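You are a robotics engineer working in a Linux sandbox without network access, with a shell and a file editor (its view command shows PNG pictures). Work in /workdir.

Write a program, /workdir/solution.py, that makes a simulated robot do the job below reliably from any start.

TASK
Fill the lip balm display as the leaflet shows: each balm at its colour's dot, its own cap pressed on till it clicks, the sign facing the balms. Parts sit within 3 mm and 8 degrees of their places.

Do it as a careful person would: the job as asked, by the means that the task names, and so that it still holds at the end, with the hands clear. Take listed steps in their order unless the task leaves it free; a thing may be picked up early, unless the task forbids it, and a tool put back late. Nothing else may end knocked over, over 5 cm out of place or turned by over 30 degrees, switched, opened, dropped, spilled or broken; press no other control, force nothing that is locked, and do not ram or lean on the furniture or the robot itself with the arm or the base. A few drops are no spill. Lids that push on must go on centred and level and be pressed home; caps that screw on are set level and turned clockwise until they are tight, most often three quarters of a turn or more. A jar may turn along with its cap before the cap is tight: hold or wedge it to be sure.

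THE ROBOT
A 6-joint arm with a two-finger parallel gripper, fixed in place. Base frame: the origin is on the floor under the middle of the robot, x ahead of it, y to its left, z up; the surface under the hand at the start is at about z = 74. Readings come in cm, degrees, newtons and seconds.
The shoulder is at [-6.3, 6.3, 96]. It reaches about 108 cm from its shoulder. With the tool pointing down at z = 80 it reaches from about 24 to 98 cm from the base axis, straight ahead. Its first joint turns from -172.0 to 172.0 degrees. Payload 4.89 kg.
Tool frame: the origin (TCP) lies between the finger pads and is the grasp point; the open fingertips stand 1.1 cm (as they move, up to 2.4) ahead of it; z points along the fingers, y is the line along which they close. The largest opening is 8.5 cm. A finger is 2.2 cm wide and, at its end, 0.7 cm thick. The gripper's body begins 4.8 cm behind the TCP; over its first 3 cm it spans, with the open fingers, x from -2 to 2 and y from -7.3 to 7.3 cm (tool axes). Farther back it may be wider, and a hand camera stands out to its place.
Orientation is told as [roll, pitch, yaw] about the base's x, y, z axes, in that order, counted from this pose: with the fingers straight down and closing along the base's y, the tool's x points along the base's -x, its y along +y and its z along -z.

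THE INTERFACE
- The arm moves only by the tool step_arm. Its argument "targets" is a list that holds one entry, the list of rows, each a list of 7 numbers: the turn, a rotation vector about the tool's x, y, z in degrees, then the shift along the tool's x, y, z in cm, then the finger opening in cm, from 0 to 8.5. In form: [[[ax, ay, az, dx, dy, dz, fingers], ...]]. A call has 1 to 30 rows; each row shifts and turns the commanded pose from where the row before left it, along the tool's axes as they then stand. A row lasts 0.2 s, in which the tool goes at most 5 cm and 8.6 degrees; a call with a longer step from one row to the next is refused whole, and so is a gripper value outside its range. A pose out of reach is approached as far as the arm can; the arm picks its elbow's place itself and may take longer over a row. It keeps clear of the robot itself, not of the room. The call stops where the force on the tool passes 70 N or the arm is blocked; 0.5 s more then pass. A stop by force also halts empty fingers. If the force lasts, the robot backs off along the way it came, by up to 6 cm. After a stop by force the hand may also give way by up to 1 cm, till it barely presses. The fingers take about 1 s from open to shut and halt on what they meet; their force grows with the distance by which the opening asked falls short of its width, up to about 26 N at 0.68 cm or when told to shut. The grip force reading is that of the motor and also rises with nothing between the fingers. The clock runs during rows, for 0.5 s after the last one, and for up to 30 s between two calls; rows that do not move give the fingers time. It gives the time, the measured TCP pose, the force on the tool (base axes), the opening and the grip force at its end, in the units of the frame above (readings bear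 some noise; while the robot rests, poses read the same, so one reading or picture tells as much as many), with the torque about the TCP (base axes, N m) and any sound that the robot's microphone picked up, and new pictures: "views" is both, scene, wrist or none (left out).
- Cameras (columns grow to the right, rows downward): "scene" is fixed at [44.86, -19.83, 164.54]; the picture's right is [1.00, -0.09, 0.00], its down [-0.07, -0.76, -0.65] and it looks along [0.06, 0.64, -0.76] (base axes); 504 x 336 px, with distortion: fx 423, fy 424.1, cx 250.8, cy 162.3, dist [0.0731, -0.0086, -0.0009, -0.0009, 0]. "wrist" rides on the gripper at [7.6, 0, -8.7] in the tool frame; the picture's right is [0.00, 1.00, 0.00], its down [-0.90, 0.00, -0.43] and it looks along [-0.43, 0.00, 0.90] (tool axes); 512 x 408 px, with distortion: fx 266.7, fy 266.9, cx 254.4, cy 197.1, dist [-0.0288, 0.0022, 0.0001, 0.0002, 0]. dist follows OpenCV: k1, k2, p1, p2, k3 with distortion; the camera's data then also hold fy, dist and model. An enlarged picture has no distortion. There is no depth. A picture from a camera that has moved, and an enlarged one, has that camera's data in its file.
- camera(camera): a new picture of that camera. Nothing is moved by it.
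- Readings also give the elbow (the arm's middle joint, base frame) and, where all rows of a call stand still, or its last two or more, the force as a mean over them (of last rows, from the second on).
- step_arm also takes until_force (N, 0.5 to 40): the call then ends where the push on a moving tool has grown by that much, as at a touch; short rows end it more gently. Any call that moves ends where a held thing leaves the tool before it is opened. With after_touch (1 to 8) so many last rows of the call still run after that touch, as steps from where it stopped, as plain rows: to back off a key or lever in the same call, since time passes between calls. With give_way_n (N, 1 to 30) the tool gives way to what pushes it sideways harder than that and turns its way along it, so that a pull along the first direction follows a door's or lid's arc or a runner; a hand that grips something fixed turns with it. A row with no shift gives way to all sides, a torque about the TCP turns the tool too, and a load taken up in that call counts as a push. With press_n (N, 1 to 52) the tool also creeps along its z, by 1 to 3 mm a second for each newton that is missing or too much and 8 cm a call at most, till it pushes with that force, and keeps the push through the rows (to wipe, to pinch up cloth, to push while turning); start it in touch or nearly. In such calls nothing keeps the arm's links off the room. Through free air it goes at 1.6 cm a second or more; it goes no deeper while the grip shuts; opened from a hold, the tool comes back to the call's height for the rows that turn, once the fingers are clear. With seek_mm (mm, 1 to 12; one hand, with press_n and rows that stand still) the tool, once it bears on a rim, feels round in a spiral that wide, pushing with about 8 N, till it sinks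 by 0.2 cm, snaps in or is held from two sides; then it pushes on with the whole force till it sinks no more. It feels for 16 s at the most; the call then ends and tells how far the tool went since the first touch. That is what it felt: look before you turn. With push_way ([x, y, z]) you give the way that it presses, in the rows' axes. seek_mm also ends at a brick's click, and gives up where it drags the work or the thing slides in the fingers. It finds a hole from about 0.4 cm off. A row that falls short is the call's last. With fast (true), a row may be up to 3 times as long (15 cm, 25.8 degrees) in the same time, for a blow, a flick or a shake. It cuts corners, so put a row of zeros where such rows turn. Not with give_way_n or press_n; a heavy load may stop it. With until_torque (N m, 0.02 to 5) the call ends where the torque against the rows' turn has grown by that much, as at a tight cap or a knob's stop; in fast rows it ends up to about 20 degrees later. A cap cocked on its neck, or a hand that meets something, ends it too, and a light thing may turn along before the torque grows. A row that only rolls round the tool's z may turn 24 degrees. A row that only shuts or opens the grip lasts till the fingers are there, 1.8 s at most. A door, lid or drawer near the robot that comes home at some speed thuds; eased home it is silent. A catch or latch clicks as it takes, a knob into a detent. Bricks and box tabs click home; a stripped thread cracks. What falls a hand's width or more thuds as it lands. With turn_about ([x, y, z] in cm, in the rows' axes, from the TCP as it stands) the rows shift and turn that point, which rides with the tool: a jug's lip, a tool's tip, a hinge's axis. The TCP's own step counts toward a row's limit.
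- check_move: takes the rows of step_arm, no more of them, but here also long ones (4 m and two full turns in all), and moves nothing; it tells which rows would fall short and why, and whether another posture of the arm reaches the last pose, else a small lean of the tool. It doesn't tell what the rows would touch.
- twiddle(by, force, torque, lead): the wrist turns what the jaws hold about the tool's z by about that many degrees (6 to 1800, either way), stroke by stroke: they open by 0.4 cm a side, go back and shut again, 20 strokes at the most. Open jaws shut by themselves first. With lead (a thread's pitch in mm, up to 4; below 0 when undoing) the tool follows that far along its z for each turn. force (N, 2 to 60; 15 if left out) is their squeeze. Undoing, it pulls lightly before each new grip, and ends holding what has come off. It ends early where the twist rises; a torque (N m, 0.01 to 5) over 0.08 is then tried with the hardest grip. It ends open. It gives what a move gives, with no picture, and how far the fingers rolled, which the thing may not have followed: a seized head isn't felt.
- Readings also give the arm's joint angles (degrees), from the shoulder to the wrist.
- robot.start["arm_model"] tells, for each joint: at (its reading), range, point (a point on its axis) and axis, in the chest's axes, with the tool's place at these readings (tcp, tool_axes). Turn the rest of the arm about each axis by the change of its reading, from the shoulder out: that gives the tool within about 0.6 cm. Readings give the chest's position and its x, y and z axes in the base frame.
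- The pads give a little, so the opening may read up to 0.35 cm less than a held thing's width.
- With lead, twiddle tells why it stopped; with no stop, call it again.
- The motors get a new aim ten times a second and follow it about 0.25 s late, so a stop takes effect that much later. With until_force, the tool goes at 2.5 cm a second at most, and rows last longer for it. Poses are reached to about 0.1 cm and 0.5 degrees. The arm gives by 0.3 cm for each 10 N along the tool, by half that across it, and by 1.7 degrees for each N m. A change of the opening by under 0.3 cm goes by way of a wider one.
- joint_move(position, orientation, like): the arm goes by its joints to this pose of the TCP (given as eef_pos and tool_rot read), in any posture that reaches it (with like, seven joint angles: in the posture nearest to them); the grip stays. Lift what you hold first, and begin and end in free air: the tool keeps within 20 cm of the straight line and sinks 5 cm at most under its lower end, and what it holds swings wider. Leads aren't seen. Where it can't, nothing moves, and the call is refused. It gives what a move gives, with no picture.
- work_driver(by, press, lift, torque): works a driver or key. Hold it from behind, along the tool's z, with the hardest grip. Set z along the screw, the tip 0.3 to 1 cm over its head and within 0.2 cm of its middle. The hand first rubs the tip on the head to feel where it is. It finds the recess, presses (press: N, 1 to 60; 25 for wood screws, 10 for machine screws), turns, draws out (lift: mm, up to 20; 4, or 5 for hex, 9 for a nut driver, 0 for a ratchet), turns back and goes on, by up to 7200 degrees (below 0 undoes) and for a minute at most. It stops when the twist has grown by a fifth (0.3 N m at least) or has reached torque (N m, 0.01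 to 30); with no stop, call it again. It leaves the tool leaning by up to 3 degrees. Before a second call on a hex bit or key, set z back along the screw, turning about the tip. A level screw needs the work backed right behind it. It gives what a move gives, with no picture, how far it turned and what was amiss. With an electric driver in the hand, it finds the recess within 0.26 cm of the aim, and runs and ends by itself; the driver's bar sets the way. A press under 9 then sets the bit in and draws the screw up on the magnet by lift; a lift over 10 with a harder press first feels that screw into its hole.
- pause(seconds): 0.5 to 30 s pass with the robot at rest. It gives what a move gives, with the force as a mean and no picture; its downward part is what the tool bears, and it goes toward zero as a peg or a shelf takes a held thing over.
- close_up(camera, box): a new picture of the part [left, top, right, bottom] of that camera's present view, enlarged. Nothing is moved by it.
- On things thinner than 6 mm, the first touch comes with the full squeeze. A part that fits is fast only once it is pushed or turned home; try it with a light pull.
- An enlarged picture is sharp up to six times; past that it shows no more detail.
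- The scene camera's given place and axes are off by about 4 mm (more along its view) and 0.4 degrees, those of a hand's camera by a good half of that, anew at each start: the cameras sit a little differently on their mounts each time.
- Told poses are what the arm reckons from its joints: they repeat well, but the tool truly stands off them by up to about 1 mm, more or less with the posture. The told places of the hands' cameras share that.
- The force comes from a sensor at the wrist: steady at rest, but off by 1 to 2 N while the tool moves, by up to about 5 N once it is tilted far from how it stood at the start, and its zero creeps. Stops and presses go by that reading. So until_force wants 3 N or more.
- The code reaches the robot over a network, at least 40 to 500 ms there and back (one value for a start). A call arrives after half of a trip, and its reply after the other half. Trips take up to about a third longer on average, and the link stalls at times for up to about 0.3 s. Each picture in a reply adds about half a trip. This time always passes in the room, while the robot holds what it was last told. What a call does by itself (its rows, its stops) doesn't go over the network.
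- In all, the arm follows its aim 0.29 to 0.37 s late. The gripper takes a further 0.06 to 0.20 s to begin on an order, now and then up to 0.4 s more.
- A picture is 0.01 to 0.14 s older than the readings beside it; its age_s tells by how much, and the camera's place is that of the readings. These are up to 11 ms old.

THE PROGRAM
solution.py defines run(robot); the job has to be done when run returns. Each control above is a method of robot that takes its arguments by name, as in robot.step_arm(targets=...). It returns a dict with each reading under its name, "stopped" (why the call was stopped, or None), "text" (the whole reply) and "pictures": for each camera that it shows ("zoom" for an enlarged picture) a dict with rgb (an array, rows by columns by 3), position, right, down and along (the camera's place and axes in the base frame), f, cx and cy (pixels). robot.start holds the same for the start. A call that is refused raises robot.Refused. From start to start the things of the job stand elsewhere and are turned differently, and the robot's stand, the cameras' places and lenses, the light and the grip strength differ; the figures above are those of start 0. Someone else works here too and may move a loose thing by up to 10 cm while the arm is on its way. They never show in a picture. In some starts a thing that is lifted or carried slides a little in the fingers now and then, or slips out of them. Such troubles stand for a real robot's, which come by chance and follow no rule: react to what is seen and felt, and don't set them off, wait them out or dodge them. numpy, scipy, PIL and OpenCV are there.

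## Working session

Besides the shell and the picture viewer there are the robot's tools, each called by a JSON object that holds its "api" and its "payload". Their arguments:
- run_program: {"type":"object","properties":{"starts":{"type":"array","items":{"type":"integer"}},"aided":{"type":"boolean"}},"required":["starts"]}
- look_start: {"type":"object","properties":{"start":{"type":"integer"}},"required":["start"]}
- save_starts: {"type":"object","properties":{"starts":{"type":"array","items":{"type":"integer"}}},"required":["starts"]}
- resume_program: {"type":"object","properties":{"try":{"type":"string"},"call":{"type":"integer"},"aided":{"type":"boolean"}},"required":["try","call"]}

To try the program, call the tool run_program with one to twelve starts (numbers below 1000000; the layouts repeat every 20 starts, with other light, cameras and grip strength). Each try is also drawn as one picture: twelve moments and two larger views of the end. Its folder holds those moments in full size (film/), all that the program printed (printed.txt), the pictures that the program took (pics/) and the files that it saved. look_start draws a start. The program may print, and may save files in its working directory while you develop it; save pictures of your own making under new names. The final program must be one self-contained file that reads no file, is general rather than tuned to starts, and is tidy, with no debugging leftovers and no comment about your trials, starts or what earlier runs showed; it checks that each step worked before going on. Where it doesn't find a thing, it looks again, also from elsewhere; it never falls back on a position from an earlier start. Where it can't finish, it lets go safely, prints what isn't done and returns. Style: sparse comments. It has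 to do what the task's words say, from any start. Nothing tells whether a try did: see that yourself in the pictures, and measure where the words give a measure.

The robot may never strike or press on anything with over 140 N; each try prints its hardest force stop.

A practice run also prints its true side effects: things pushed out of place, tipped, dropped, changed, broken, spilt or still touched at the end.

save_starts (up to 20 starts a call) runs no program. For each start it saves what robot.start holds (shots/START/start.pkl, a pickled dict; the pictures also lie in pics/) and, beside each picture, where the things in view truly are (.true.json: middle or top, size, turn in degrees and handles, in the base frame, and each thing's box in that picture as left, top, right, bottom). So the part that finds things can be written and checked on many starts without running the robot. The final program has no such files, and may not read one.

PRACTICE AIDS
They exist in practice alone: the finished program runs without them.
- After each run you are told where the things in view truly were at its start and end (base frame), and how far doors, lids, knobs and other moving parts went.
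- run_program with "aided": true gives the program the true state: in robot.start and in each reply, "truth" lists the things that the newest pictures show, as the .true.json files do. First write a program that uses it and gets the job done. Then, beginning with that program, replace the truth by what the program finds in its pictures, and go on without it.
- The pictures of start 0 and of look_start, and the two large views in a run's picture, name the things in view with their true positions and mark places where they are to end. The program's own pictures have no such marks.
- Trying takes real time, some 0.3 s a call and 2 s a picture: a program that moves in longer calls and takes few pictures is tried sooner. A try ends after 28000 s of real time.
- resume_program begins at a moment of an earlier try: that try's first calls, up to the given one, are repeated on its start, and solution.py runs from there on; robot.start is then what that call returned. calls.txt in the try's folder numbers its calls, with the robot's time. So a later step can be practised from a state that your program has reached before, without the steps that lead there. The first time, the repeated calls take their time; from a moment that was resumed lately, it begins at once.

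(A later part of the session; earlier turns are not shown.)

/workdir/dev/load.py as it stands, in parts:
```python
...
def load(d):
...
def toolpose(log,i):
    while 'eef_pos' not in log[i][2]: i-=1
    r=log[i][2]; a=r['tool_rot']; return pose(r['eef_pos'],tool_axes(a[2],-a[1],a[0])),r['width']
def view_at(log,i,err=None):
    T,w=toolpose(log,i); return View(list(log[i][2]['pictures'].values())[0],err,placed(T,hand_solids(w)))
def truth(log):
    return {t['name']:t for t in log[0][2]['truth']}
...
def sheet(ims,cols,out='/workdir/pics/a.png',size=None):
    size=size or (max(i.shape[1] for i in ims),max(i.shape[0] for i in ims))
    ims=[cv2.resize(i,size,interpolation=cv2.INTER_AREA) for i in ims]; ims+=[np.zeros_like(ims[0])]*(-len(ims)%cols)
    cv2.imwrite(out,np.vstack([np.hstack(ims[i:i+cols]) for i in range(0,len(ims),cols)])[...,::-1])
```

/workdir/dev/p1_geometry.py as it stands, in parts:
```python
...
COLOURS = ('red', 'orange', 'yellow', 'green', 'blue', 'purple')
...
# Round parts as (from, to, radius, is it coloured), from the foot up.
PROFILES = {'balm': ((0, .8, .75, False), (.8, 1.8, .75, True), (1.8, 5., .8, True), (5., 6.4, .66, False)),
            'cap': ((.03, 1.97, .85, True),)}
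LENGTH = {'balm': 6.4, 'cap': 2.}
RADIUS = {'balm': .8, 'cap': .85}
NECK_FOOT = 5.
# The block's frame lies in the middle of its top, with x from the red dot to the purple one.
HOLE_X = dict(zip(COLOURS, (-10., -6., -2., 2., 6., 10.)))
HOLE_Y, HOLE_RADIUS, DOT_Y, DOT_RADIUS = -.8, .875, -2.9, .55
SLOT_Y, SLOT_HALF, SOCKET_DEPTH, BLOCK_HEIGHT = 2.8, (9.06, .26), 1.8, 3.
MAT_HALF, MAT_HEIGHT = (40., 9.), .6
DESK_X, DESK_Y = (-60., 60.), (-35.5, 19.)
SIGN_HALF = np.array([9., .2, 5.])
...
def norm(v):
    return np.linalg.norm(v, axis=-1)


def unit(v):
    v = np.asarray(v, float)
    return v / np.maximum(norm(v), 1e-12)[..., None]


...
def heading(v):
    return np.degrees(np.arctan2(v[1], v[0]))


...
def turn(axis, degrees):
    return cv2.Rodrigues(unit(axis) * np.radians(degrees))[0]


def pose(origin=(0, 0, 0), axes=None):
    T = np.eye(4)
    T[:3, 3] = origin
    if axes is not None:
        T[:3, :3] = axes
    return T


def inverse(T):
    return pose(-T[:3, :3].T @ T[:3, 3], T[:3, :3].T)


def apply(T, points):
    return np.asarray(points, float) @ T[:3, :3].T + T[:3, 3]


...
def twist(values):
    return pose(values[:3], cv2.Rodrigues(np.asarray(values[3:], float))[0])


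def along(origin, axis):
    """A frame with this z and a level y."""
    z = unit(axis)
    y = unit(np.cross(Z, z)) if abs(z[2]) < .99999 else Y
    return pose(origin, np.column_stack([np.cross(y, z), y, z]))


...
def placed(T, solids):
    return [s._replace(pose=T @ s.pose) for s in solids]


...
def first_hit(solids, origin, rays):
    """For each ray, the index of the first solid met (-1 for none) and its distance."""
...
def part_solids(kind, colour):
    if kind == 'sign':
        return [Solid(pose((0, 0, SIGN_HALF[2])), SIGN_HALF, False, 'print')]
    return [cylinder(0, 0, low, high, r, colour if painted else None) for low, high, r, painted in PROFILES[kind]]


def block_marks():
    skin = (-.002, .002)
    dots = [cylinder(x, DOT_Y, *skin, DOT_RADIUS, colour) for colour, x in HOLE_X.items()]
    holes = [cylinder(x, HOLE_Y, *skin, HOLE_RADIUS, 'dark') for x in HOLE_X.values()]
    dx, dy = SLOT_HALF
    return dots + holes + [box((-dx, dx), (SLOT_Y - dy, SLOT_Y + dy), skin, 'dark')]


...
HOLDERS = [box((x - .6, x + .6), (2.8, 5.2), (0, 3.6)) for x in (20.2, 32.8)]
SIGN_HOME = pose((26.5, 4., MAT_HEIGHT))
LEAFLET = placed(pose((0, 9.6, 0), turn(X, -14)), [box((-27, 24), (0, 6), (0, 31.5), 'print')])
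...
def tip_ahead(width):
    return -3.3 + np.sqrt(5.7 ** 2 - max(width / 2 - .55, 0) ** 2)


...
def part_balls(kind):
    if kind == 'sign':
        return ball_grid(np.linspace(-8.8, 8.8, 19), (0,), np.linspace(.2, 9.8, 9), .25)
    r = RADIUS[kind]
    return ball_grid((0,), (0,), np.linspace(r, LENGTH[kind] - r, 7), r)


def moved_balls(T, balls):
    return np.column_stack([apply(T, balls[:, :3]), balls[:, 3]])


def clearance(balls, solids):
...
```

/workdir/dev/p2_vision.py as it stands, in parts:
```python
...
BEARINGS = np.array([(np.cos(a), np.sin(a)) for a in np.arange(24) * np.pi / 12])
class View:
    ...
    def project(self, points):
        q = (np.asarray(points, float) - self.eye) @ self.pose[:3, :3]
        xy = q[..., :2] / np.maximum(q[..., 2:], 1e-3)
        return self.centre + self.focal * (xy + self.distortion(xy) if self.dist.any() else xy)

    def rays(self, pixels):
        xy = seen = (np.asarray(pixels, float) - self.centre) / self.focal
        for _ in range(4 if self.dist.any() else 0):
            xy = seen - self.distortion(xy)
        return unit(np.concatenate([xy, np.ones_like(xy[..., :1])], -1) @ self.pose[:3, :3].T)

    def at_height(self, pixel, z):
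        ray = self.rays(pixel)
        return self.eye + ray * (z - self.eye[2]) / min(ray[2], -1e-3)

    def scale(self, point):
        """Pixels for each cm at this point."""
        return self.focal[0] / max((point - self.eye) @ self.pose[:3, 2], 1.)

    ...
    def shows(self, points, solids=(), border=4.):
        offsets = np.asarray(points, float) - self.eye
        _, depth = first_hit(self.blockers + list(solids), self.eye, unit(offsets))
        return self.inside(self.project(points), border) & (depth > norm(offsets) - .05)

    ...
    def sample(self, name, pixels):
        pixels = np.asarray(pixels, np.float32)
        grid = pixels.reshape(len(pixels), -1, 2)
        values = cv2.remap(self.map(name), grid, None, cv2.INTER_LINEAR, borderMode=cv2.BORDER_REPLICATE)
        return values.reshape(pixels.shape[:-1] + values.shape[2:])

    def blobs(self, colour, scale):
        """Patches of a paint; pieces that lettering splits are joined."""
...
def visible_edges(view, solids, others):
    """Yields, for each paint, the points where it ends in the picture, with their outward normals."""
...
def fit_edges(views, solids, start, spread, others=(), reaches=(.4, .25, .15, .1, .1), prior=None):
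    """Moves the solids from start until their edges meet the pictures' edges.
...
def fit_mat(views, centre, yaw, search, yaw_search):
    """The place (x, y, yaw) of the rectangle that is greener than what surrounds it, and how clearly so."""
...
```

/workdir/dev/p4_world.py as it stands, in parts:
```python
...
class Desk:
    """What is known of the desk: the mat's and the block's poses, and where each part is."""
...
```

View /workdir/pics/a.png

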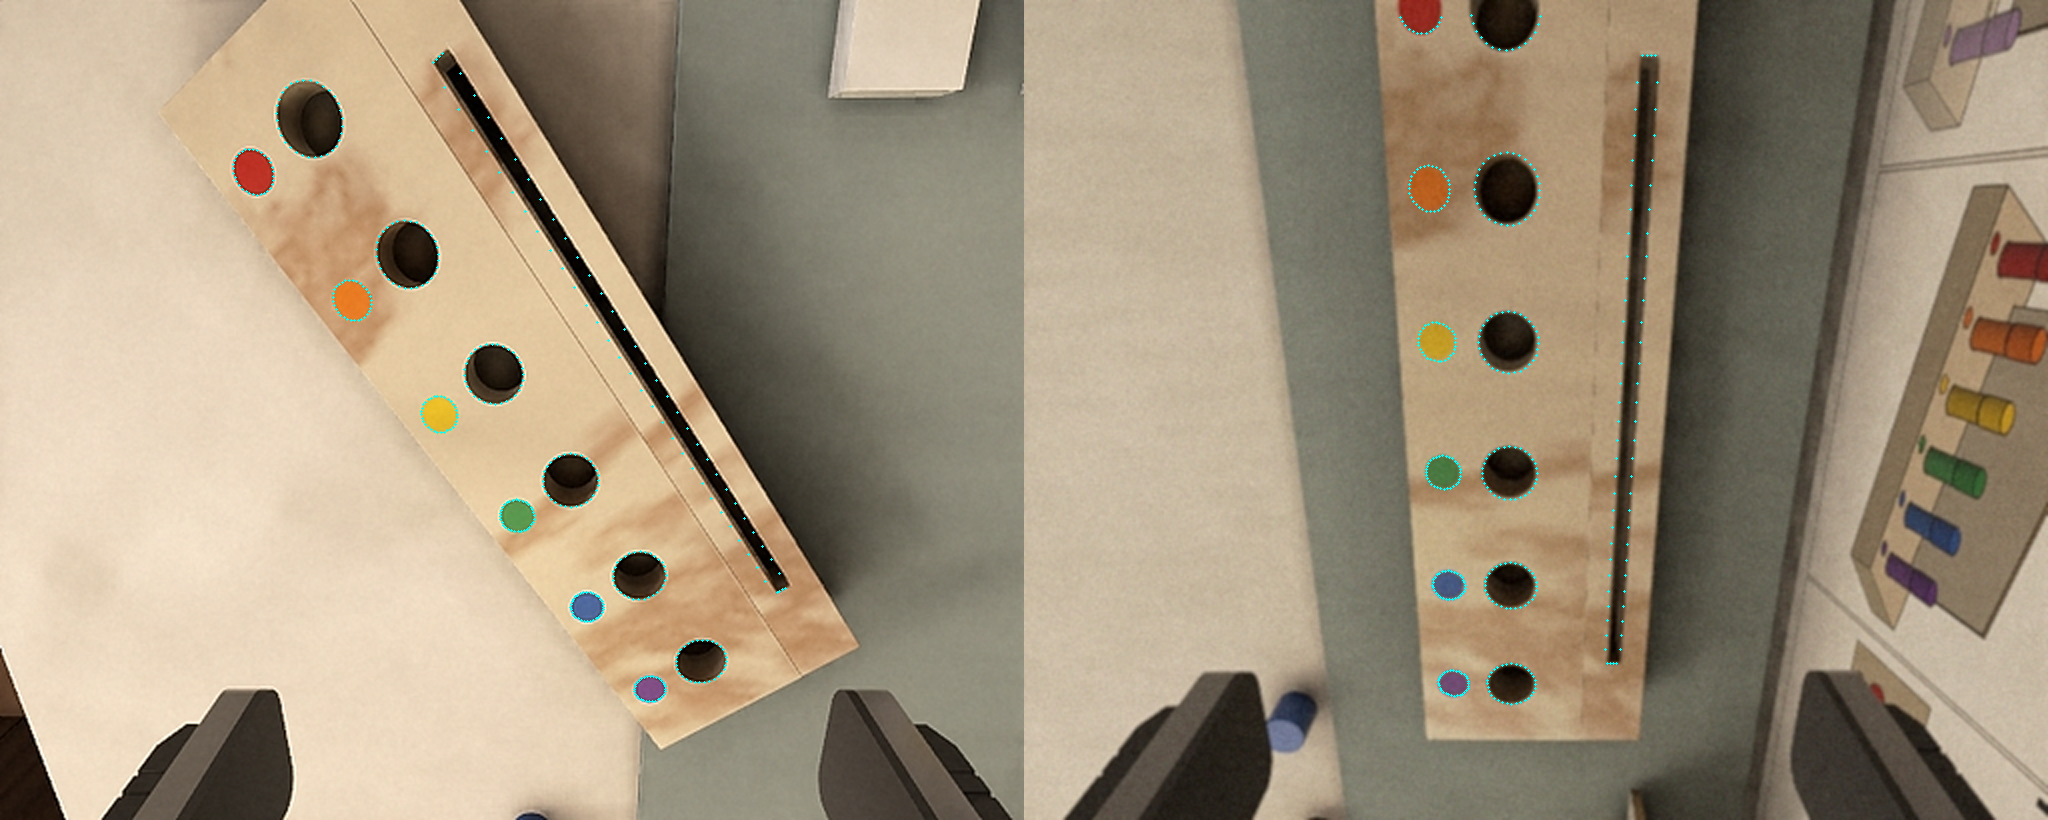

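```bash
cd /workdir; sed -i 's/= 2.8, (9.06, .26)/= 2.9, (9.06, .255)/; s/-.8, .875, -2.9/-.8, .865, -2.9/' dev/p1_geometry.py; python3 dev/t2.py | grep -v "^runs"
cat > dev/t3.py <<'EOF'
exec(open('/workdir/dev/load.py').read())
CAL=pickle.load(open('dev/cal.pkl','rb'))
ims=[];ims2=[]
for d in sorted(CAL):
    log,ex=load(d); TR=truth(log); E=CAL[d][1]
    e=[e for e in ex if e[1]=='block'][1]; v=view_at(log,e[0],E); T,w=toolpose(log,e[0])
    # fingertip plane, rectified
    y,x=np.meshgrid(np.r_[np.arange(-5.4,-3.8,.01),np.arange(3.8,5.4,.01)],np.arange(1.7,.2,-.01))
    q=v.project(apply(T,np.stack([x,y,np.full_like(x,tip_ahead(w))],-1))).astype(np.float32); im=cv2.remap(v.rgb,q[...,0],q[...,1],cv2.INTER_CUBIC)
    im=(255*(im/255.)**.6).astype(np.uint8)
    im[60,:]=(255,0,0)
    for yy in (-w/2-.72,-w/2,w/2,w/2+.72): im[:,int((yy+5.4)*100) if yy<0 else int(160+(yy-3.8)*100)]=(255,0,0)
    ims.append(im)
    for key in sorted(set(e[2:] for e in ex if e[1]=='part' and e[2]=='balm')):
        t=TR[f'{key[1]} lip balm']
        if t['tilt']<5: continue
        vs=[view_at(log,e[0],E) for e in ex if e[2:]==key]
        a=np.array([np.sin(np.radians(t['yaw'])),-np.cos(np.radians(t['yaw'])),0])
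        fs=[]
        for ax in (a,-a,np.cross(Z,a),-np.cross(Z,a)):
            P=along(np.array(t['centre'])-3.2*ax,ax); fs.append(fit_edges(vs,part_solids(*key),P,np.array([1,1,1,20,20,.01]),reaches=(.7,.5,.4,.25,.15,.1,.1)))
        f=max(fs,key=lambda f:f.share); print(d,key,[(round(g.share,2),round(g.error,2)) for g in fs],(apply(f.pose,(0,0,3.2))-t['centre']).round(2),f.pose[:3,2].round(2),t['yaw'])
        if len(ims2)<4:
            v=max(vs,key=lambda v:-abs(unit(v.eye-f.pose[:3,3]-3.2*f.pose[:3,2])@f.pose[:3,2])); side=unit(np.cross(f.pose[:3,2],v.eye-f.pose[:3,3]))
            s,r=np.meshgrid(np.arange(-.6,7.2,1/120),np.arange(-1.1,1.1,1/120)); q=v.project(f.pose[:3,3]+s[...,None]*f.pose[:3,2]+r[...,None]*side).astype(np.float32)
            im=cv2.remap(v.rgb,q[...,0],q[...,1],cv2.INTER_CUBIC)
            for lo,hi,rr,_ in PROFILES['balm']: cv2.rectangle(im,(int((lo+.6)*120),int((1.1-rr)*120)),(int((hi+.6)*120),int((1.1+rr)*120)),(0,255,255),1)
            ims2.append(im)
sheet(ims,6,'pics/a.png'); sheet(ims2,2,'pics/b.png')
cv2.imwrite('pics/a.png',np.vstack([cv2.imread('pics/a.png')[:,:1872],cv2.imread('pics/b.png')[:,:1872]]))
EOF
python3 dev/t3.py
```

```text
   rms 0.008 E [0.03 0.13 0.21] [ 0.03 -0.07 -0.03] block err [ 0.08 -0.06  0.01] -0.3 2.2 3 1.0
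    {'doty0': -3.448, 'doty1': -2.347, 'end': 9.085, 'holey0': -1.663, 'holey1': 0.058, 'slot0': 2.649, 'slot1': 3.146}
   rms 0.009 E [0.13 0.35 0.16] [ 0.25  0.24 -0.1 ] block err [ 0.06 -0.05  0.12] 0.2 0.3 0 0.99
    {'doty0': -3.44, 'doty1': -2.36, 'end': 9.07, 'holey0': -1.649, 'holey1': 0.041, 'slot0': 2.659, 'slot1': 3.144}
   rms 0.007 E [ 0.19  0.   -0.09] [0.1  0.08 0.13] block err [-0.06  0.11  0.13] -0.4 2.4 2 0.99
    {'doty0': -3.44, 'doty1': -2.361, 'end': 9.072, 'holey0': -1.649, 'holey1': 0.049, 'slot0': 2.657, 'slot1': 3.14}
   rms 0.011 E [0.17 0.   0.  ] [0.05 0.13 0.08] block err [ 0.02 -0.02  0.06] -0.4 2.4 2 0.99
    {'doty0': -3.446, 'doty1': -2.354, 'end': 9.071, 'holey0': -1.657, 'holey1': 0.055, 'slot0': 2.652, 'slot1': 3.145}
   rms 0.009 E [-0.03  0.11  0.56] [-0.2   0.34 -0.24] block err [ 0.02 -0.07 -0.  ] 0.8 2.8 3 1.0
    {'doty0': -3.448, 'doty1': -2.359, 'end': 9.064, 'holey0': -1.651, 'holey1': 0.055, 'slot0': 2.655, 'slot1': 3.148}
   rms 0.008 E [-0.3  -0.02  0.49] [-0.26 -0.11  0.04] block err [-0.03  0.02 -0.03] 0.3 2.5 3 0.99
    {'doty0': -3.44, 'doty1': -2.363, 'end': 9.075, 'holey0': -1.649, 'holey1': 0.048, 'slot0': 2.659, 'slot1': 3.147}
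   rms 0.009 E [-0.1  -0.07 -0.02] [ 0.08 -0.15 -0.2 ] block err [0.19 0.09 0.18] -0.2 0.3 0 0.99
    {'doty0': -3.453, 'doty1': -2.351, 'end': 9.086, 'holey0': -1.662, 'holey1': 0.062, 'slot0': 2.647, 'slot1': 3.158}
   rms 0.009 E [ 0.14  0.06 -0.09] [-0.06  0.09 -0.04] block err [0.06 0.07 0.05] 0.3 2.3 2 0.99
    {'doty0': -3.44, 'doty1': -2.356, 'end': 9.072, 'holey0': -1.653, 'holey1': 0.052, 'slot0': 2.655, 'slot1': 3.139}
runs/006_start11 ('balm', 'green') [(np.float64(0.49), np.float64(1.4)), (np.float64(0.27), np.float64(1.3)), (np.float64(0.04), np.float64(1.11)), (np.float64(0.04), np.float64(0.78))] [0.18 0.03 0.11] [-0.71 -0.71 -0.02] -45.0
runs/006_start11 ('balm', 'red') [(np.float64(0.32), np.float64(1.12)), (np.float64(0.58), np.float64(1.26)), (np.float64(0.07), np.float64(1.12)), (np.float64(0.05), np.float64(1.28))] [ 0.09 -0.16  0.09] [-0.68  0.74 -0.02] 43.0
runs/006_start18 ('balm', 'green') [(np.float64(0.33), np.float64(1.18)), (np.float64(0.62), np.float64(1.17)), (np.float64(0.04), np.float64(1.26)), (np.float64(0.05), np.float64(0.88))] [0.18 0.01 0.1 ] [-0.7  -0.71 -0.01] 135.0
runs/006_start18 ('balm', 'purple') [(np.float64(0.58), np.float64(1.22)), (np.float64(0.53), np.float64(1.27)), (0.0, 9.0), (np.float64(0.03), np.float64(0.66))] [ 0.19 -0.04  0.1 ] [-0.7  -0.71 -0.02] -45.0
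runs/007_start0 ('balm', 'red') [(np.float64(0.8), np.float64(0.82)), (np.float64(0.66), np.float64(0.94)), (np.float64(0.03), np.float64(0.92)), (np.float64(0.04), np.float64(0.87))] [0.06 0.02 0.12] [-0.71  0.7  -0.02] -134.0
runs/007_start16 ('balm', 'green') [(np.float64(0.33), np.float64(1.0)), (np.float64(0.78), np.float64(0.71)), (np.float64(0.03), np.float64(1.56)), (np.float64(0.03), np.float64(1.12))] [0.09 0.12 0.06] [-0.66 -0.75 -0.02] 139.0
runs/007_start17 ('balm', 'orange') [(np.float64(0.61), np.float64(1.16)), (np.float64(0.27), np.float64(1.41)), (np.float64(0.04), np.float64(0.81)), (np.float64(0.03), np.float64(1.2))] [ 0.1  -0.11  0.08] [-0.72  0.69 -0.02] -134.0
runs/007_start17 ('balm', 'purple') [(np.float64(0.56), np.float64(1.38)), (np.float64(0.59), np.float64(1.26)), (np.float64(0.03), np.float64(0.81)), (np.float64(0.02), np.float64(1.27))] [0.07 0.03 0.03] [-0.69 -0.73 -0.01] 136.0
runs/007_start9 ('balm', 'red') [(np.float64(0.81), np.float64(0.65)), (np.float64(0.66), np.float64(0.95)), (np.float64(0.04), np.float64(1.23)), (np.float64(0.18), np.float64(0.32))] [0.09 0.03 0.05] [-0.79  0.61 -0.02] -128.0
```

View /workdir/pics/a.png

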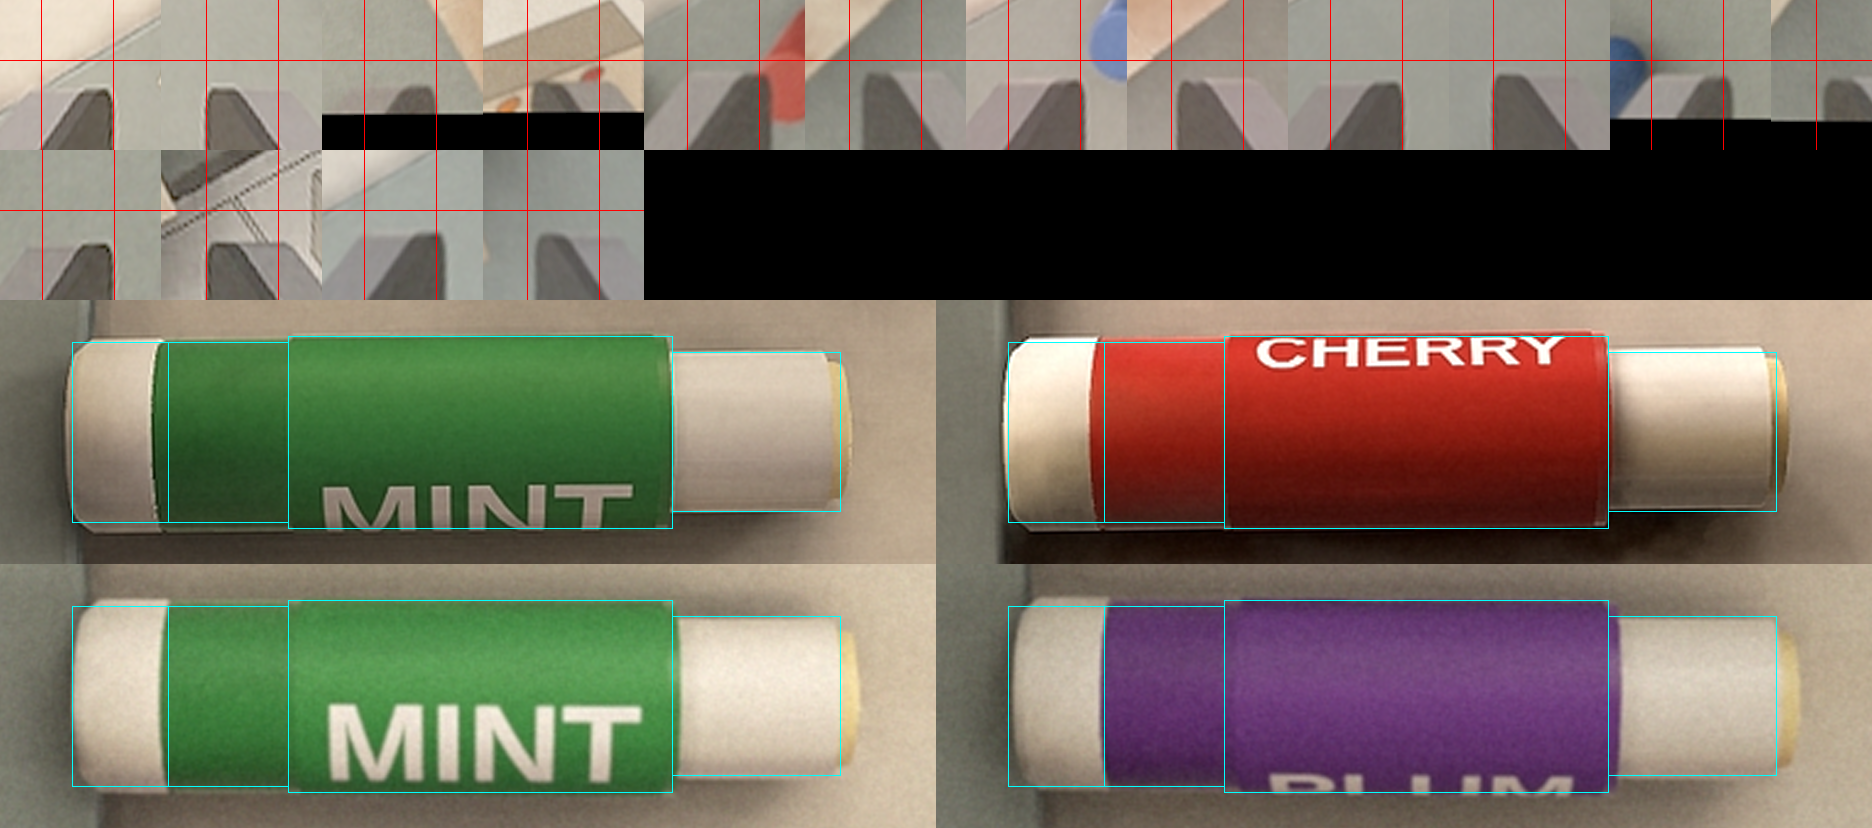

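```bash
cd /workdir; python3 - <<'EOF'
s=open('dev/p1_geometry.py').read()
s=s.replace("""((0, .8, .75, False), (.8, 1.8, .75, True), (1.8, 5., .8, True), (5., 6.4, .66, False)),""","""((.04, .7, .79, False), (.7, 5., .8, True), (5., 6.33, .655, False)),""")
s=s.replace("NECK_FOOT = 5.\n","NECK_FOOT = 5.\nPAINTED = {'balm': (.7, 5.), 'cap': (.03, 1.97)}\n")
open('dev/p1_geometry.py','w').write(s)
EOF
cat > dev/p5_find.py <<'EOF'


# ---------------------------------------------------------------- finding things

Guess = namedtuple('Guess', 'error kind pose')
LOOSE_SPREAD = np.array([1, 1, 1, 20, 20, .01])
BLOCK_SPREAD = np.array([1, 1, 1, 3, 3, 3.])
WIDE_REACHES = (.8, .6, .4, .25, .15, .1, .1)
CIRCLE = np.column_stack([BEARINGS, np.zeros(len(BEARINGS))])


def middle_of(kind, T):
    return apply(T, (0, 0, SIGN_HALF[2] if kind == 'sign' else LENGTH[kind] / 2))


def turned_over(kind, T):
    """The same coloured stretch, with foot and top exchanged."""
    return T @ pose((0, 0, sum(PAINTED[kind])), turn(Y, 180))


def guess_block(views, z):
    """Block poses that would explain the coloured dots in the pictures, likeliest first."""
    dots = []
    for view in views:
        for colour in COLOURS:
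            for blob in view.blobs(colour, view.scale(view.at_height(view.centre, z))):
                point = view.at_height(blob.middle, z)
                slant = abs(unit(point - view.eye)[2])
                if .2 < blob.area / view.scale(point) ** 2 / slant < 1.7 and not blob.cut:
                    dots.append((HOLE_X[colour], point))
    found = []
    for (xa, a), (xb, b) in combinations(dots, 2):
        if xa != xb and abs(norm(b - a) / abs(xb - xa) - 1) < .12:
            way = unit((b - a) * (xb - xa))
            near = [(x, p) for x, p in dots if norm(a + (x - xa) * way - p) < 1]
            axes = turn(Z, heading(way))
            origin = np.mean([p - axes @ (x, DOT_Y, 0) for x, p in near], 0)
            found.append((len({x for x, _ in near}), abs(xb - xa), pose(origin, axes)))
    return [T for count, _, T in sorted(found, key=lambda f: f[:2], reverse=True) if count >= 3]


def calibrate(views, block_poses):
    """The error of the camera's mount that makes the block stand still from view to view."""
    marks = np.array([(x, y, 0) for x in HOLE_X.values() for y in (DOT_Y, HOLE_Y, SLOT_Y)])
    seen = [view.project(apply(T, marks)) for view, T in zip(views, block_poses)]

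    def misses(x):
        points, parts = apply(block_poses[0] @ twist(x[:6]), marks), [x[6:9] / 3, x[9:] * 20]
        for view, pixels in zip(views, seen):
            view.pose = view.told @ twist(x[6:])
            parts.append((view.project(points) - pixels).ravel() / (.25 * view.scale(points.mean(0))))
        return np.concatenate(parts)

    x = least_squares(misses, np.zeros(12), x_scale=[1, 1, 1, .05, .05, .05] * 2).x
    error = .25 * np.sqrt(np.mean(misses(x)[6:] ** 2))
    return twist(x[6:]), block_poses[0] @ twist(x[:6]), error


def guess_part(view, blob, kind, desk):
    """Standing and lying poses of a part that would give this patch, best first."""
    (low, high), radius = PAINTED[kind], RADIUS[kind]
    rims = np.vstack([CIRCLE * radius + Z * s for s in (low, high)])
    supports, found = desk.supports(), []
    for axis in [Z] + [turn(Z, a) @ X for a in range(0, 180, 10)]:
        lift = (low + high) / 2 if axis[2] else radius
        last = None
        for floors in (supports[:2], supports):
            pixel = blob.middle
            for _ in range(2):
                ray = view.rays(pixel)
                depth = first_hit(floors, view.eye - lift * Z, ray[None])[1][0]
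                if not np.isfinite(depth):
                    return []
                centre = view.eye + depth * ray
                T = along(centre - axis * (low + high) / 2, axis)
                miss = blob.outline - (view.project(apply(T, rims)) @ BEARINGS.T).max(0)
                shift = 2 * miss @ BEARINGS / len(BEARINGS)
                pixel = pixel + shift
            if last is None or abs(depth - last) > .1:
                miss = miss - BEARINGS @ shift
                miss -= np.clip(miss.mean(), -.7, .7)
                found.append(Guess(np.sqrt(np.mean(miss ** 2)) / view.scale(centre) + .02 * (last is not None), kind, T))
            last = depth
    return sorted(found, key=lambda g: g.error)


def sightings(view, colour, desk):
    """For each patch of this colour that could be a loose part, the guesses at it."""
    fixed = desk.part_solids(skip=[p for p in desk.loose if p[0] != 'sign']) + placed(desk.mat, HOLDERS + LEAFLET)
    dots = [] if desk.block is None else placed(desk.block, block_marks())
    own = [s._replace(half=s.half + .25) for s in fixed + dots if s.paint == colour]
    found = []
    for blob in view.blobs(colour, view.scale(view.at_height(view.centre, desk.height))):
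        point = view.at_height(blob.middle, desk.height + 1)
        x, y, _ = apply(inverse(desk.mat), point)
        size = blob.area / view.scale(point) ** 2
        if not (DESK_X[0] < x < DESK_X[1] and DESK_Y[0] < y < DESK_Y[1] + 4 and .9 < size < 16):
            continue
        if first_hit(own, view.eye, view.rays(blob.middle[None]))[0][0] >= 0 and size < 2.2:
            continue
        guesses = [g._replace(error=g.error + .1 * blob.cut) for kind in ('balm', 'cap')
                   for g in guess_part(view, blob, kind, desk)[:3]]
        guesses = [g for g in guesses if g.error < .4 and view.shows(middle_of(g.kind, g.pose)[None], fixed, 0)[0]
                   and clearance(moved_balls(g.pose, part_balls(g.kind)), fixed) > -.6]
        if guesses:
            found.append(sorted(guesses, key=lambda g: g.error))
    return found


def likeliest(kind, sighted, taken=()):
    """The guess that the most pictures agree with, away from the places that are taken."""
    guesses = []
    for options in sighted:
        own = [g for g in options if g.kind == kind]
        if own and all(norm((middle_of(kind, own[0].pose) - p)[:2]) > 1.5 for p in taken):
            guesses.append(own[0]._replace(error=2 * own[0].error - options[0].error))
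    places = [middle_of(kind, g.pose) for g in guesses]
    votes = [sum(1 / (.08 + h.error) for h, q in zip(guesses, places) if norm(p - q) < 1.5) - g.error
             for g, p in zip(guesses, places)]
    return guesses[int(np.argmax(votes))] if guesses else None


def white_outline(views, T, others):
    """How sharp the pictures are where a balm in this pose would have its white foot and neck."""
    solids = [s._replace(paint=None if s.paint else 'print') for s in placed(T, part_solids('balm', 'red'))]
    slopes = [np.zeros(1)]
    for view in views:
        for _, points, normals in visible_edges(view, solids, others):
            s = apply(inverse(T), points)[:, 2]
            keep = (abs(s - PAINTED['balm'][0]) > .1) & (abs(s - PAINTED['balm'][1]) > .1)
            span = int(.07 * view.scale(points[0])) + 1
            lines = view.project(points)[:, None] + np.arange(-span, span + 1.)[:, None] * normals[:, None]
            light = np.log(view.sample('rgb', lines) + .05)
            slopes.append(np.minimum(norm(np.gradient(light, axis=1)).max(1), .12)[keep])
    return np.concatenate(slopes).mean()


def hollowness(view, T):
    """How uneven the end of a cap that faces the camera is, or None if it cannot be seen well."""
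    facing = unit(view.eye - middle_of('cap', T)) @ T[:3, 2]
    rings = np.array([CIRCLE * r + Z * (LENGTH['cap'] if facing > 0 else 0) for r in (.15, .35, .52, .6, .73)])
    points = apply(T, rings)
    if abs(facing) < .3 or not view.shows(points).all():
        return None
    light = view.sample('dark', view.project(points))
    return abs(light[4] - light[3]).mean() + light[:4].std()
EOF
cat > dev/t4.py <<'EOF'
exec(open('/workdir/dev/load.py').read())
CAL=pickle.load(open('dev/cal.pkl','rb'))
ims=[]
for d in sorted(CAL):
    log,ex=load(d); TR=truth(log); B,E=CAL[d]; t0=time.time()
    desk=Desk(); M=np.array(TR['header sign']['centre'][:2])-[21.55,-15.9]
    vs=[view_at(log,e[0]) for e in ex if e[1]=='survey']
    g=guess_block(vs,77.4); print(d,len(g),(g[0]-B)[:3,3].round(1),round(heading(g[0][:3,0])-heading(B[:3,0]),1),end=' ')
    vs=[view_at(log,e[0],E) for e in ex if e[1]=='survey']
    xy,yaw,sc=fit_mat(vs,np.r_[M+1,74.6],-44,4,4); print('mat',(xy-M).round(2),round(yaw,1),round(sc,3),round(time.time()-t0,1))
    desk.mat=pose([*xy,74],turn(Z,yaw)); desk.block=B; desk.loose['sign',None]=desk.mat@SIGN_HOME
    out=[]
    for c in COLOURS:
        S=[s for v in vs for s in sightings(v,c,desk)]; taken=[]
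        for kind in ('balm','cap'):
            t=TR[f'{c} lip balm' if kind=='balm' else f'{c} balm cap']; g=likeliest(kind,S,taken)
            if g is None: out.append(f'{c}{kind} MISSING'); continue
            taken.append(middle_of(kind,g.pose)); e=norm(taken[-1]-t['centre']); bad=(g.pose[2,2]>.5)!=(t['tilt']<45)
            out.append(f"{c[0]}{kind[0]}:{e:.1f}/{g.error:.2f}"+('!POSE' if bad else '')+('!!FAR' if e>1 else ''))
        out.append(f'({len(S)})')
    print('  ',' '.join(out),round(time.time()-t0,1))
    o=[]
    for e in ex:
        if e[1]!='part': continue
        kind,c=e[2:]; t=TR[f'{c} lip balm' if kind=='balm' else f'{c} balm cap']; v=view_at(log,e[0],E)
        G=[g for s in sightings(v,c,desk) for g in s if g.kind==kind]
        if not G: o.append(f'{c[0]}{kind[0]} NONE'); continue
        G=sorted(G,key=lambda g:g.error)
        up=[g for g in G if g.pose[2,2]>.5][:1]; ly=[g for g in G if g.pose[2,2]<.5][:1]
        fs=[fit_edges([v],part_solids(kind,c),g.pose,np.array([1,1,.3,1,1,.01]) if g.pose[2,2]>.5 else np.array([.3,1,1,20,2,.01])) for g in up+ly]
        f=max(fs,key=lambda f:f.share); s=f"{c[0]}{kind[0]}{'L' if t['tilt']>45 else 'U'}{'' if (f.pose[2,2]>.5)==(t['tilt']<45) else '!!'} "+'/'.join('%.2f'%g.share for g in fs)
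        P=f.pose
        if kind=='balm':
            a,b=white_outline([v],P,[]),white_outline([v],turned_over(kind,P),[]); s+=' w%.2f'%(max(a,b)/min(a,b))
            if b>a: P=turned_over(kind,P)
            s+=' h%.0f'%heading(P[:3,2]) if t['tilt']>45 else ' up%.0f'%P[2,2]
        else:
            h=hollowness(v,P); s+='' if h is None else ' H%.3f'%h
        o.append(s+' e%.2f'%norm(middle_of(kind,P)-t['centre']))
    print('  ',' | '.join(o))
EOF
python3 dev/t4.py
```

```text
runs/006_start11 77 [-0.1 -0.2 -0.1] -0.2 mat [-0.25 -0.17] -45.2 0.123 2.2
   rb:0.1/0.08 rc:0.2/0.03 (5) ob:22.0/0.24!!FAR oc:0.3/0.03 (6) yb:3.5/0.21!POSE!!FAR yc:0.1/0.05 (5) gb:0.9/0.10 gc:0.2/0.03 (4) bb:0.8/0.50 bc:0.0/0.08 (4) pb:57.3/0.34!!FAR pc:57.7/0.08!!FAR (4) 4.7
   rbL 0.81 w3.33 h133 e0.44 | rbL 0.98 w2.67 h133 e0.19 | rbL 0.73 w2.56 h132 e0.48 | rbL 0.86 w2.43 h133 e0.14 | ybU 0.73 w1.26 up1 e0.12 | gbL 0.84 w3.20 h-135 e0.51 | gbL 0.85 w3.31 h-135 e0.21 | gbL 0.85 w3.84 h-135 e0.43 | gbL 0.77 w2.39 h-135 e0.46 | bbU 0.87 w1.17 up1 e0.09 | ocU 0.85/0.20 H0.042 e0.33 | ycL 0.98 e0.24 | ycL 0.90 H0.769 e0.12 | ycL 0.98 e0.34 | ycL 1.00 H0.034 e0.27 | gcU 0.79/0.46 H0.050 e0.21 | pcU 0.64/0.21 H0.034 e0.17
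runs/006_start18 88 [ 0.2 -0.3 -0.3] -0.5 mat [0.08 0.  ] -44.6 0.128 3.2
   rb:57.7/0.51!!FAR rc:57.3/0.06!POSE!!FAR (4) ob:3.0/0.43!POSE!!FAR oc:0.2/0.04 (4) yb:50.3/0.12!!FAR yc:50.6/0.07!!FAR (5) gb:0.8/0.13 gc:0.3/0.05!POSE (4) bluebalm MISSING bc:0.1/0.07 (3) pb:0.7/0.14 pc:0.2/0.04 (4) 6.3
   rbU 0.85 w1.26 up1 e0.23 | ybU 0.70 w1.24 up1 e0.17 | gbL 0.83 w2.95 h-135 e0.41 | gbL 0.83 w2.22 h-135 e0.28 | gbL 0.86 w2.90 h-135 e0.53 | gbL 0.88 w3.07 h-135 e0.13 | bbU 0.77 w1.31 up1 e0.25 | pbL 0.84 w2.86 h-135 e0.53 | pbL 0.76 w2.87 h-135 e0.19 | pbL 0.82 w2.71 h-134 e0.41 | pbL 0.73 w2.31 h-135 e0.45 | ocU 1.00/0.23 H0.064 e0.39 | gcU 0.77/0.62 H0.083 e0.21 | pcL 0.89 e0.20 | pcL 0.97 H0.055 e0.13 | pcL 0.86 e0.25 | pcL 0.80 H0.917 e0.23
runs/007_start0 82 [ 0.4 -0.  -0.2] -1.6 mat [-0.17  0.  ] -45.1 0.133 1.9
   rb:0.2/0.14 rc:0.1/0.03 (5) ob:74.0/0.33!!FAR oc:76.0/0.12!POSE!!FAR (4) yb:3.8/0.22!POSE!!FAR yc:0.1/0.03 (4) gb:0.5/0.57 gc:0.0/0.03 (4) bb:0.4/0.65 bc:0.2/0.08 (5) pb:0.4/0.64 pc:0.1/0.03 (4) 4.4
   rbL 0.77 w2.64 h136 e0.44 | rbL 0.76 w2.56 h136 e0.53 | rbL 0.95 w2.87 h135 e0.51 | rbL 0.41/0.78 w2.33 h136 e0.16 | obU 0.71 w1.32 up1 e0.18 | gbU 0.70 w1.19 up1 e0.13 | pbU 0.55 w1.13 up1 e0.16 | rcU 0.98/0.28 H0.036 e0.31 | ocL 1.00 e0.22 | ocL 0.90 H0.901 e0.06 | ocL 0.96 e0.25 | ocL 1.00 H0.040 e0.20 | ycU 1.00/0.30 H0.025 e0.43 | bcU 0.50/0.18 H0.029 e0.19
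runs/007_start16 72 [ 0.3 -0.  -0.2] -2.4 mat [ 0.08 -0.33] -45.3 0.118 2.4
   rb:4.3/0.12!POSE!!FAR rc:0.1/0.03 (4) ob:3.0/0.57!POSE!!FAR oc:0.3/0.03!POSE (4) yb:43.6/0.13!!FAR yc:43.9/0.10!!FAR (5) gb:0.9/0.12 gc:0.1/0.05 (4) bb:36.8/0.68!!FAR bc:36.9/0.30!POSE!!FAR (3) pb:59.7/0.24!!FAR pc:60.7/0.09!!FAR (4) 7.0
   obU 0.72 w1.36 up1 e0.16 | gbL 0.82 w3.49 h-131 e0.48 | gbL 0.77 w2.13 h-131 e0.44 | gbL 0.83 w3.51 h-131 e0.47 | gbL 0.82 w2.60 h-130 e0.37 | pbU 0.70 w1.36 up1 e0.12 | rcU 1.00/0.28 H0.042 e0.27 | ycU 0.60/0.15 H0.025 e0.16 | gcL 0.93 e0.16 | gcL 0.70 H0.046 e0.04 | gcL 0.68 e0.24 | gcL 0.38/0.63 H0.850 e0.17 | bcU 0.67/0.21 H0.032 e0.19
runs/007_start17 74 [ 0.  -0.2 -0.2] -359.4 mat [-0.08 -0.25] -44.7 0.121 3.9
   rb:3.8/0.52!POSE!!FAR rc:0.1/0.02 (4) ob:0.1/0.16 oc:0.2/0.04 (4) yb:3.3/0.13!POSE!!FAR yc:0.1/0.02 (5) gb:56.4/0.75!!FAR gc:0.4/0.04!POSE (4) bb:0.5/0.56 bc:0.0/0.08 (4) pb:0.8/0.14 pc:0.1/0.03 (4) 6.1
   obL 0.88 w3.37 h137 e0.50 | obL 0.81 w2.15 h136 e0.43 | obL 0.80 w2.81 h136 e0.45 | obL 0.89 w1.90 h136 e0.31 | gbU 0.71 w1.25 up1 e0.11 | pbL 0.78 w3.51 h-134 e0.47 | pbL 0.78 w1.94 h-134 e0.48 | pbL 0.88 w3.97 h-134 e0.50 | pbL 0.78 w3.56 h-134 e0.14 | rcU 0.82/0.23 H0.042 e0.19 | ycU 0.72/0.18 H0.029 e0.19 | bcU 0.51/0.19 H0.028 e0.14 | pcL 0.95 e0.12 | pcL 0.85 H1.022 e0.12 | pcL 1.00 e0.21 | pcL 1.00 H0.050 e0.05
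runs/007_start2 77 [-0.3 -0.  -0.2] -2.5 mat [-0.25 -0.08] -45.0 0.129 3.2
   rb:49.0/0.63!!FAR rc:48.3/0.12!!FAR (5) ob:69.1/0.54!!FAR oc:70.6/0.12!!FAR (4) yb:3.4/0.11!POSE!!FAR yc:0.1/0.03 (4) gb:0.5/0.56 gc:0.2/0.05 (4) bluebalm MISSING bc:0.1/0.04 (4) purplebalm MISSING pc:0.0/0.04 (4) 6.0
   rbU 0.78 w1.16 up1 e0.08 | ybU 0.83 w1.19 up1 e0.07 | bbU 0.70 w1.15 up1 e0.03 | ocU 0.67/0.22 H0.034 e0.14 | gcL 0.82 e0.06 | gcL 0.53 e0.17 | gcL 0.63 e0.27 | gcL 0.70 H0.894 e0.19 | pcU 0.64/0.23 H0.035 e0.14
runs/007_start5 107 [ 0.1  0.3 -0.4] -0.7 mat [0.08 0.  ] -45.2 0.127 3.7
   rb:3.6/0.11!POSE!!FAR rc:0.2/0.04 (5) ob:74.7/0.31!!FAR oc:74.8/0.13!POSE!!FAR (4) yb:0.4/0.23 yc:0.3/0.02 (4) gb:0.4/0.60 gc:0.6/0.06!POSE (4) bb:43.5/0.72!!FAR bc:43.3/0.15!POSE!!FAR (5) pb:52.9/0.61!!FAR pc:53.2/0.12!POSE!!FAR (4) 7.7
   obU 0.73 w1.20 up1 e0.22 | gbU 0.78 w1.20 up1 e0.21 | pbU 0.76 w1.24 up1 e0.24 | rcL 1.00 e0.46 | rcL 1.00 H0.049 e0.23 | rcL 1.00 e0.31 | rcL 0.90 H0.879 e0.13 | ocL 0.98 e0.35 | ocL 0.92 H0.831 e0.23 | ocL 1.00 e0.47 | ocL 0.97 H0.039 e0.33 | ycU 1.00/0.32 H0.043 e0.46 | bcU 0.88/0.27 H0.045 e0.34
runs/007_start9 55 [ 0.1 -0.1 -0.1] -0.7 mat [-0.17  0.17] -44.9 0.124 3.0
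   rb:0.1/0.09 rc:0.2/0.04 (4) ob:3.1/0.54!POSE!!FAR oc:0.2/0.04!POSE (4) yb:50.5/0.53!!FAR yc:51.0/0.09!!FAR (3) gb:65.9/0.72!POSE!!FAR gc:65.2/0.09!!FAR (3) bb:35.2/0.53!!FAR bc:35.1/0.08!!FAR (4) pb:0.4/0.55 pc:0.1/0.03 (4) 6.2
   rbL 0.84 w2.45 h142 e0.47 | rbL 0.70 w2.22 h142 e0.37 | rbL 1.00 w3.42 h142 e0.52 | rbL 0.77 w2.34 h142 e0.30 | ybU 0.84 w1.15 up1 e0.23 | bbU 0.70 w1.31 up1 e0.14 | rcL 0.98 e0.20 | rcL 0.88 H1.034 e0.09 | rcL 1.00 e0.25 | rcL 1.00 H0.062 e0.12 | ocU 0.60/0.21 H0.039 e0.22 | gcU 0.80/0.15 H0.053 e0.15 | pcU 0.84/0.25 H0.035 e0.19
```

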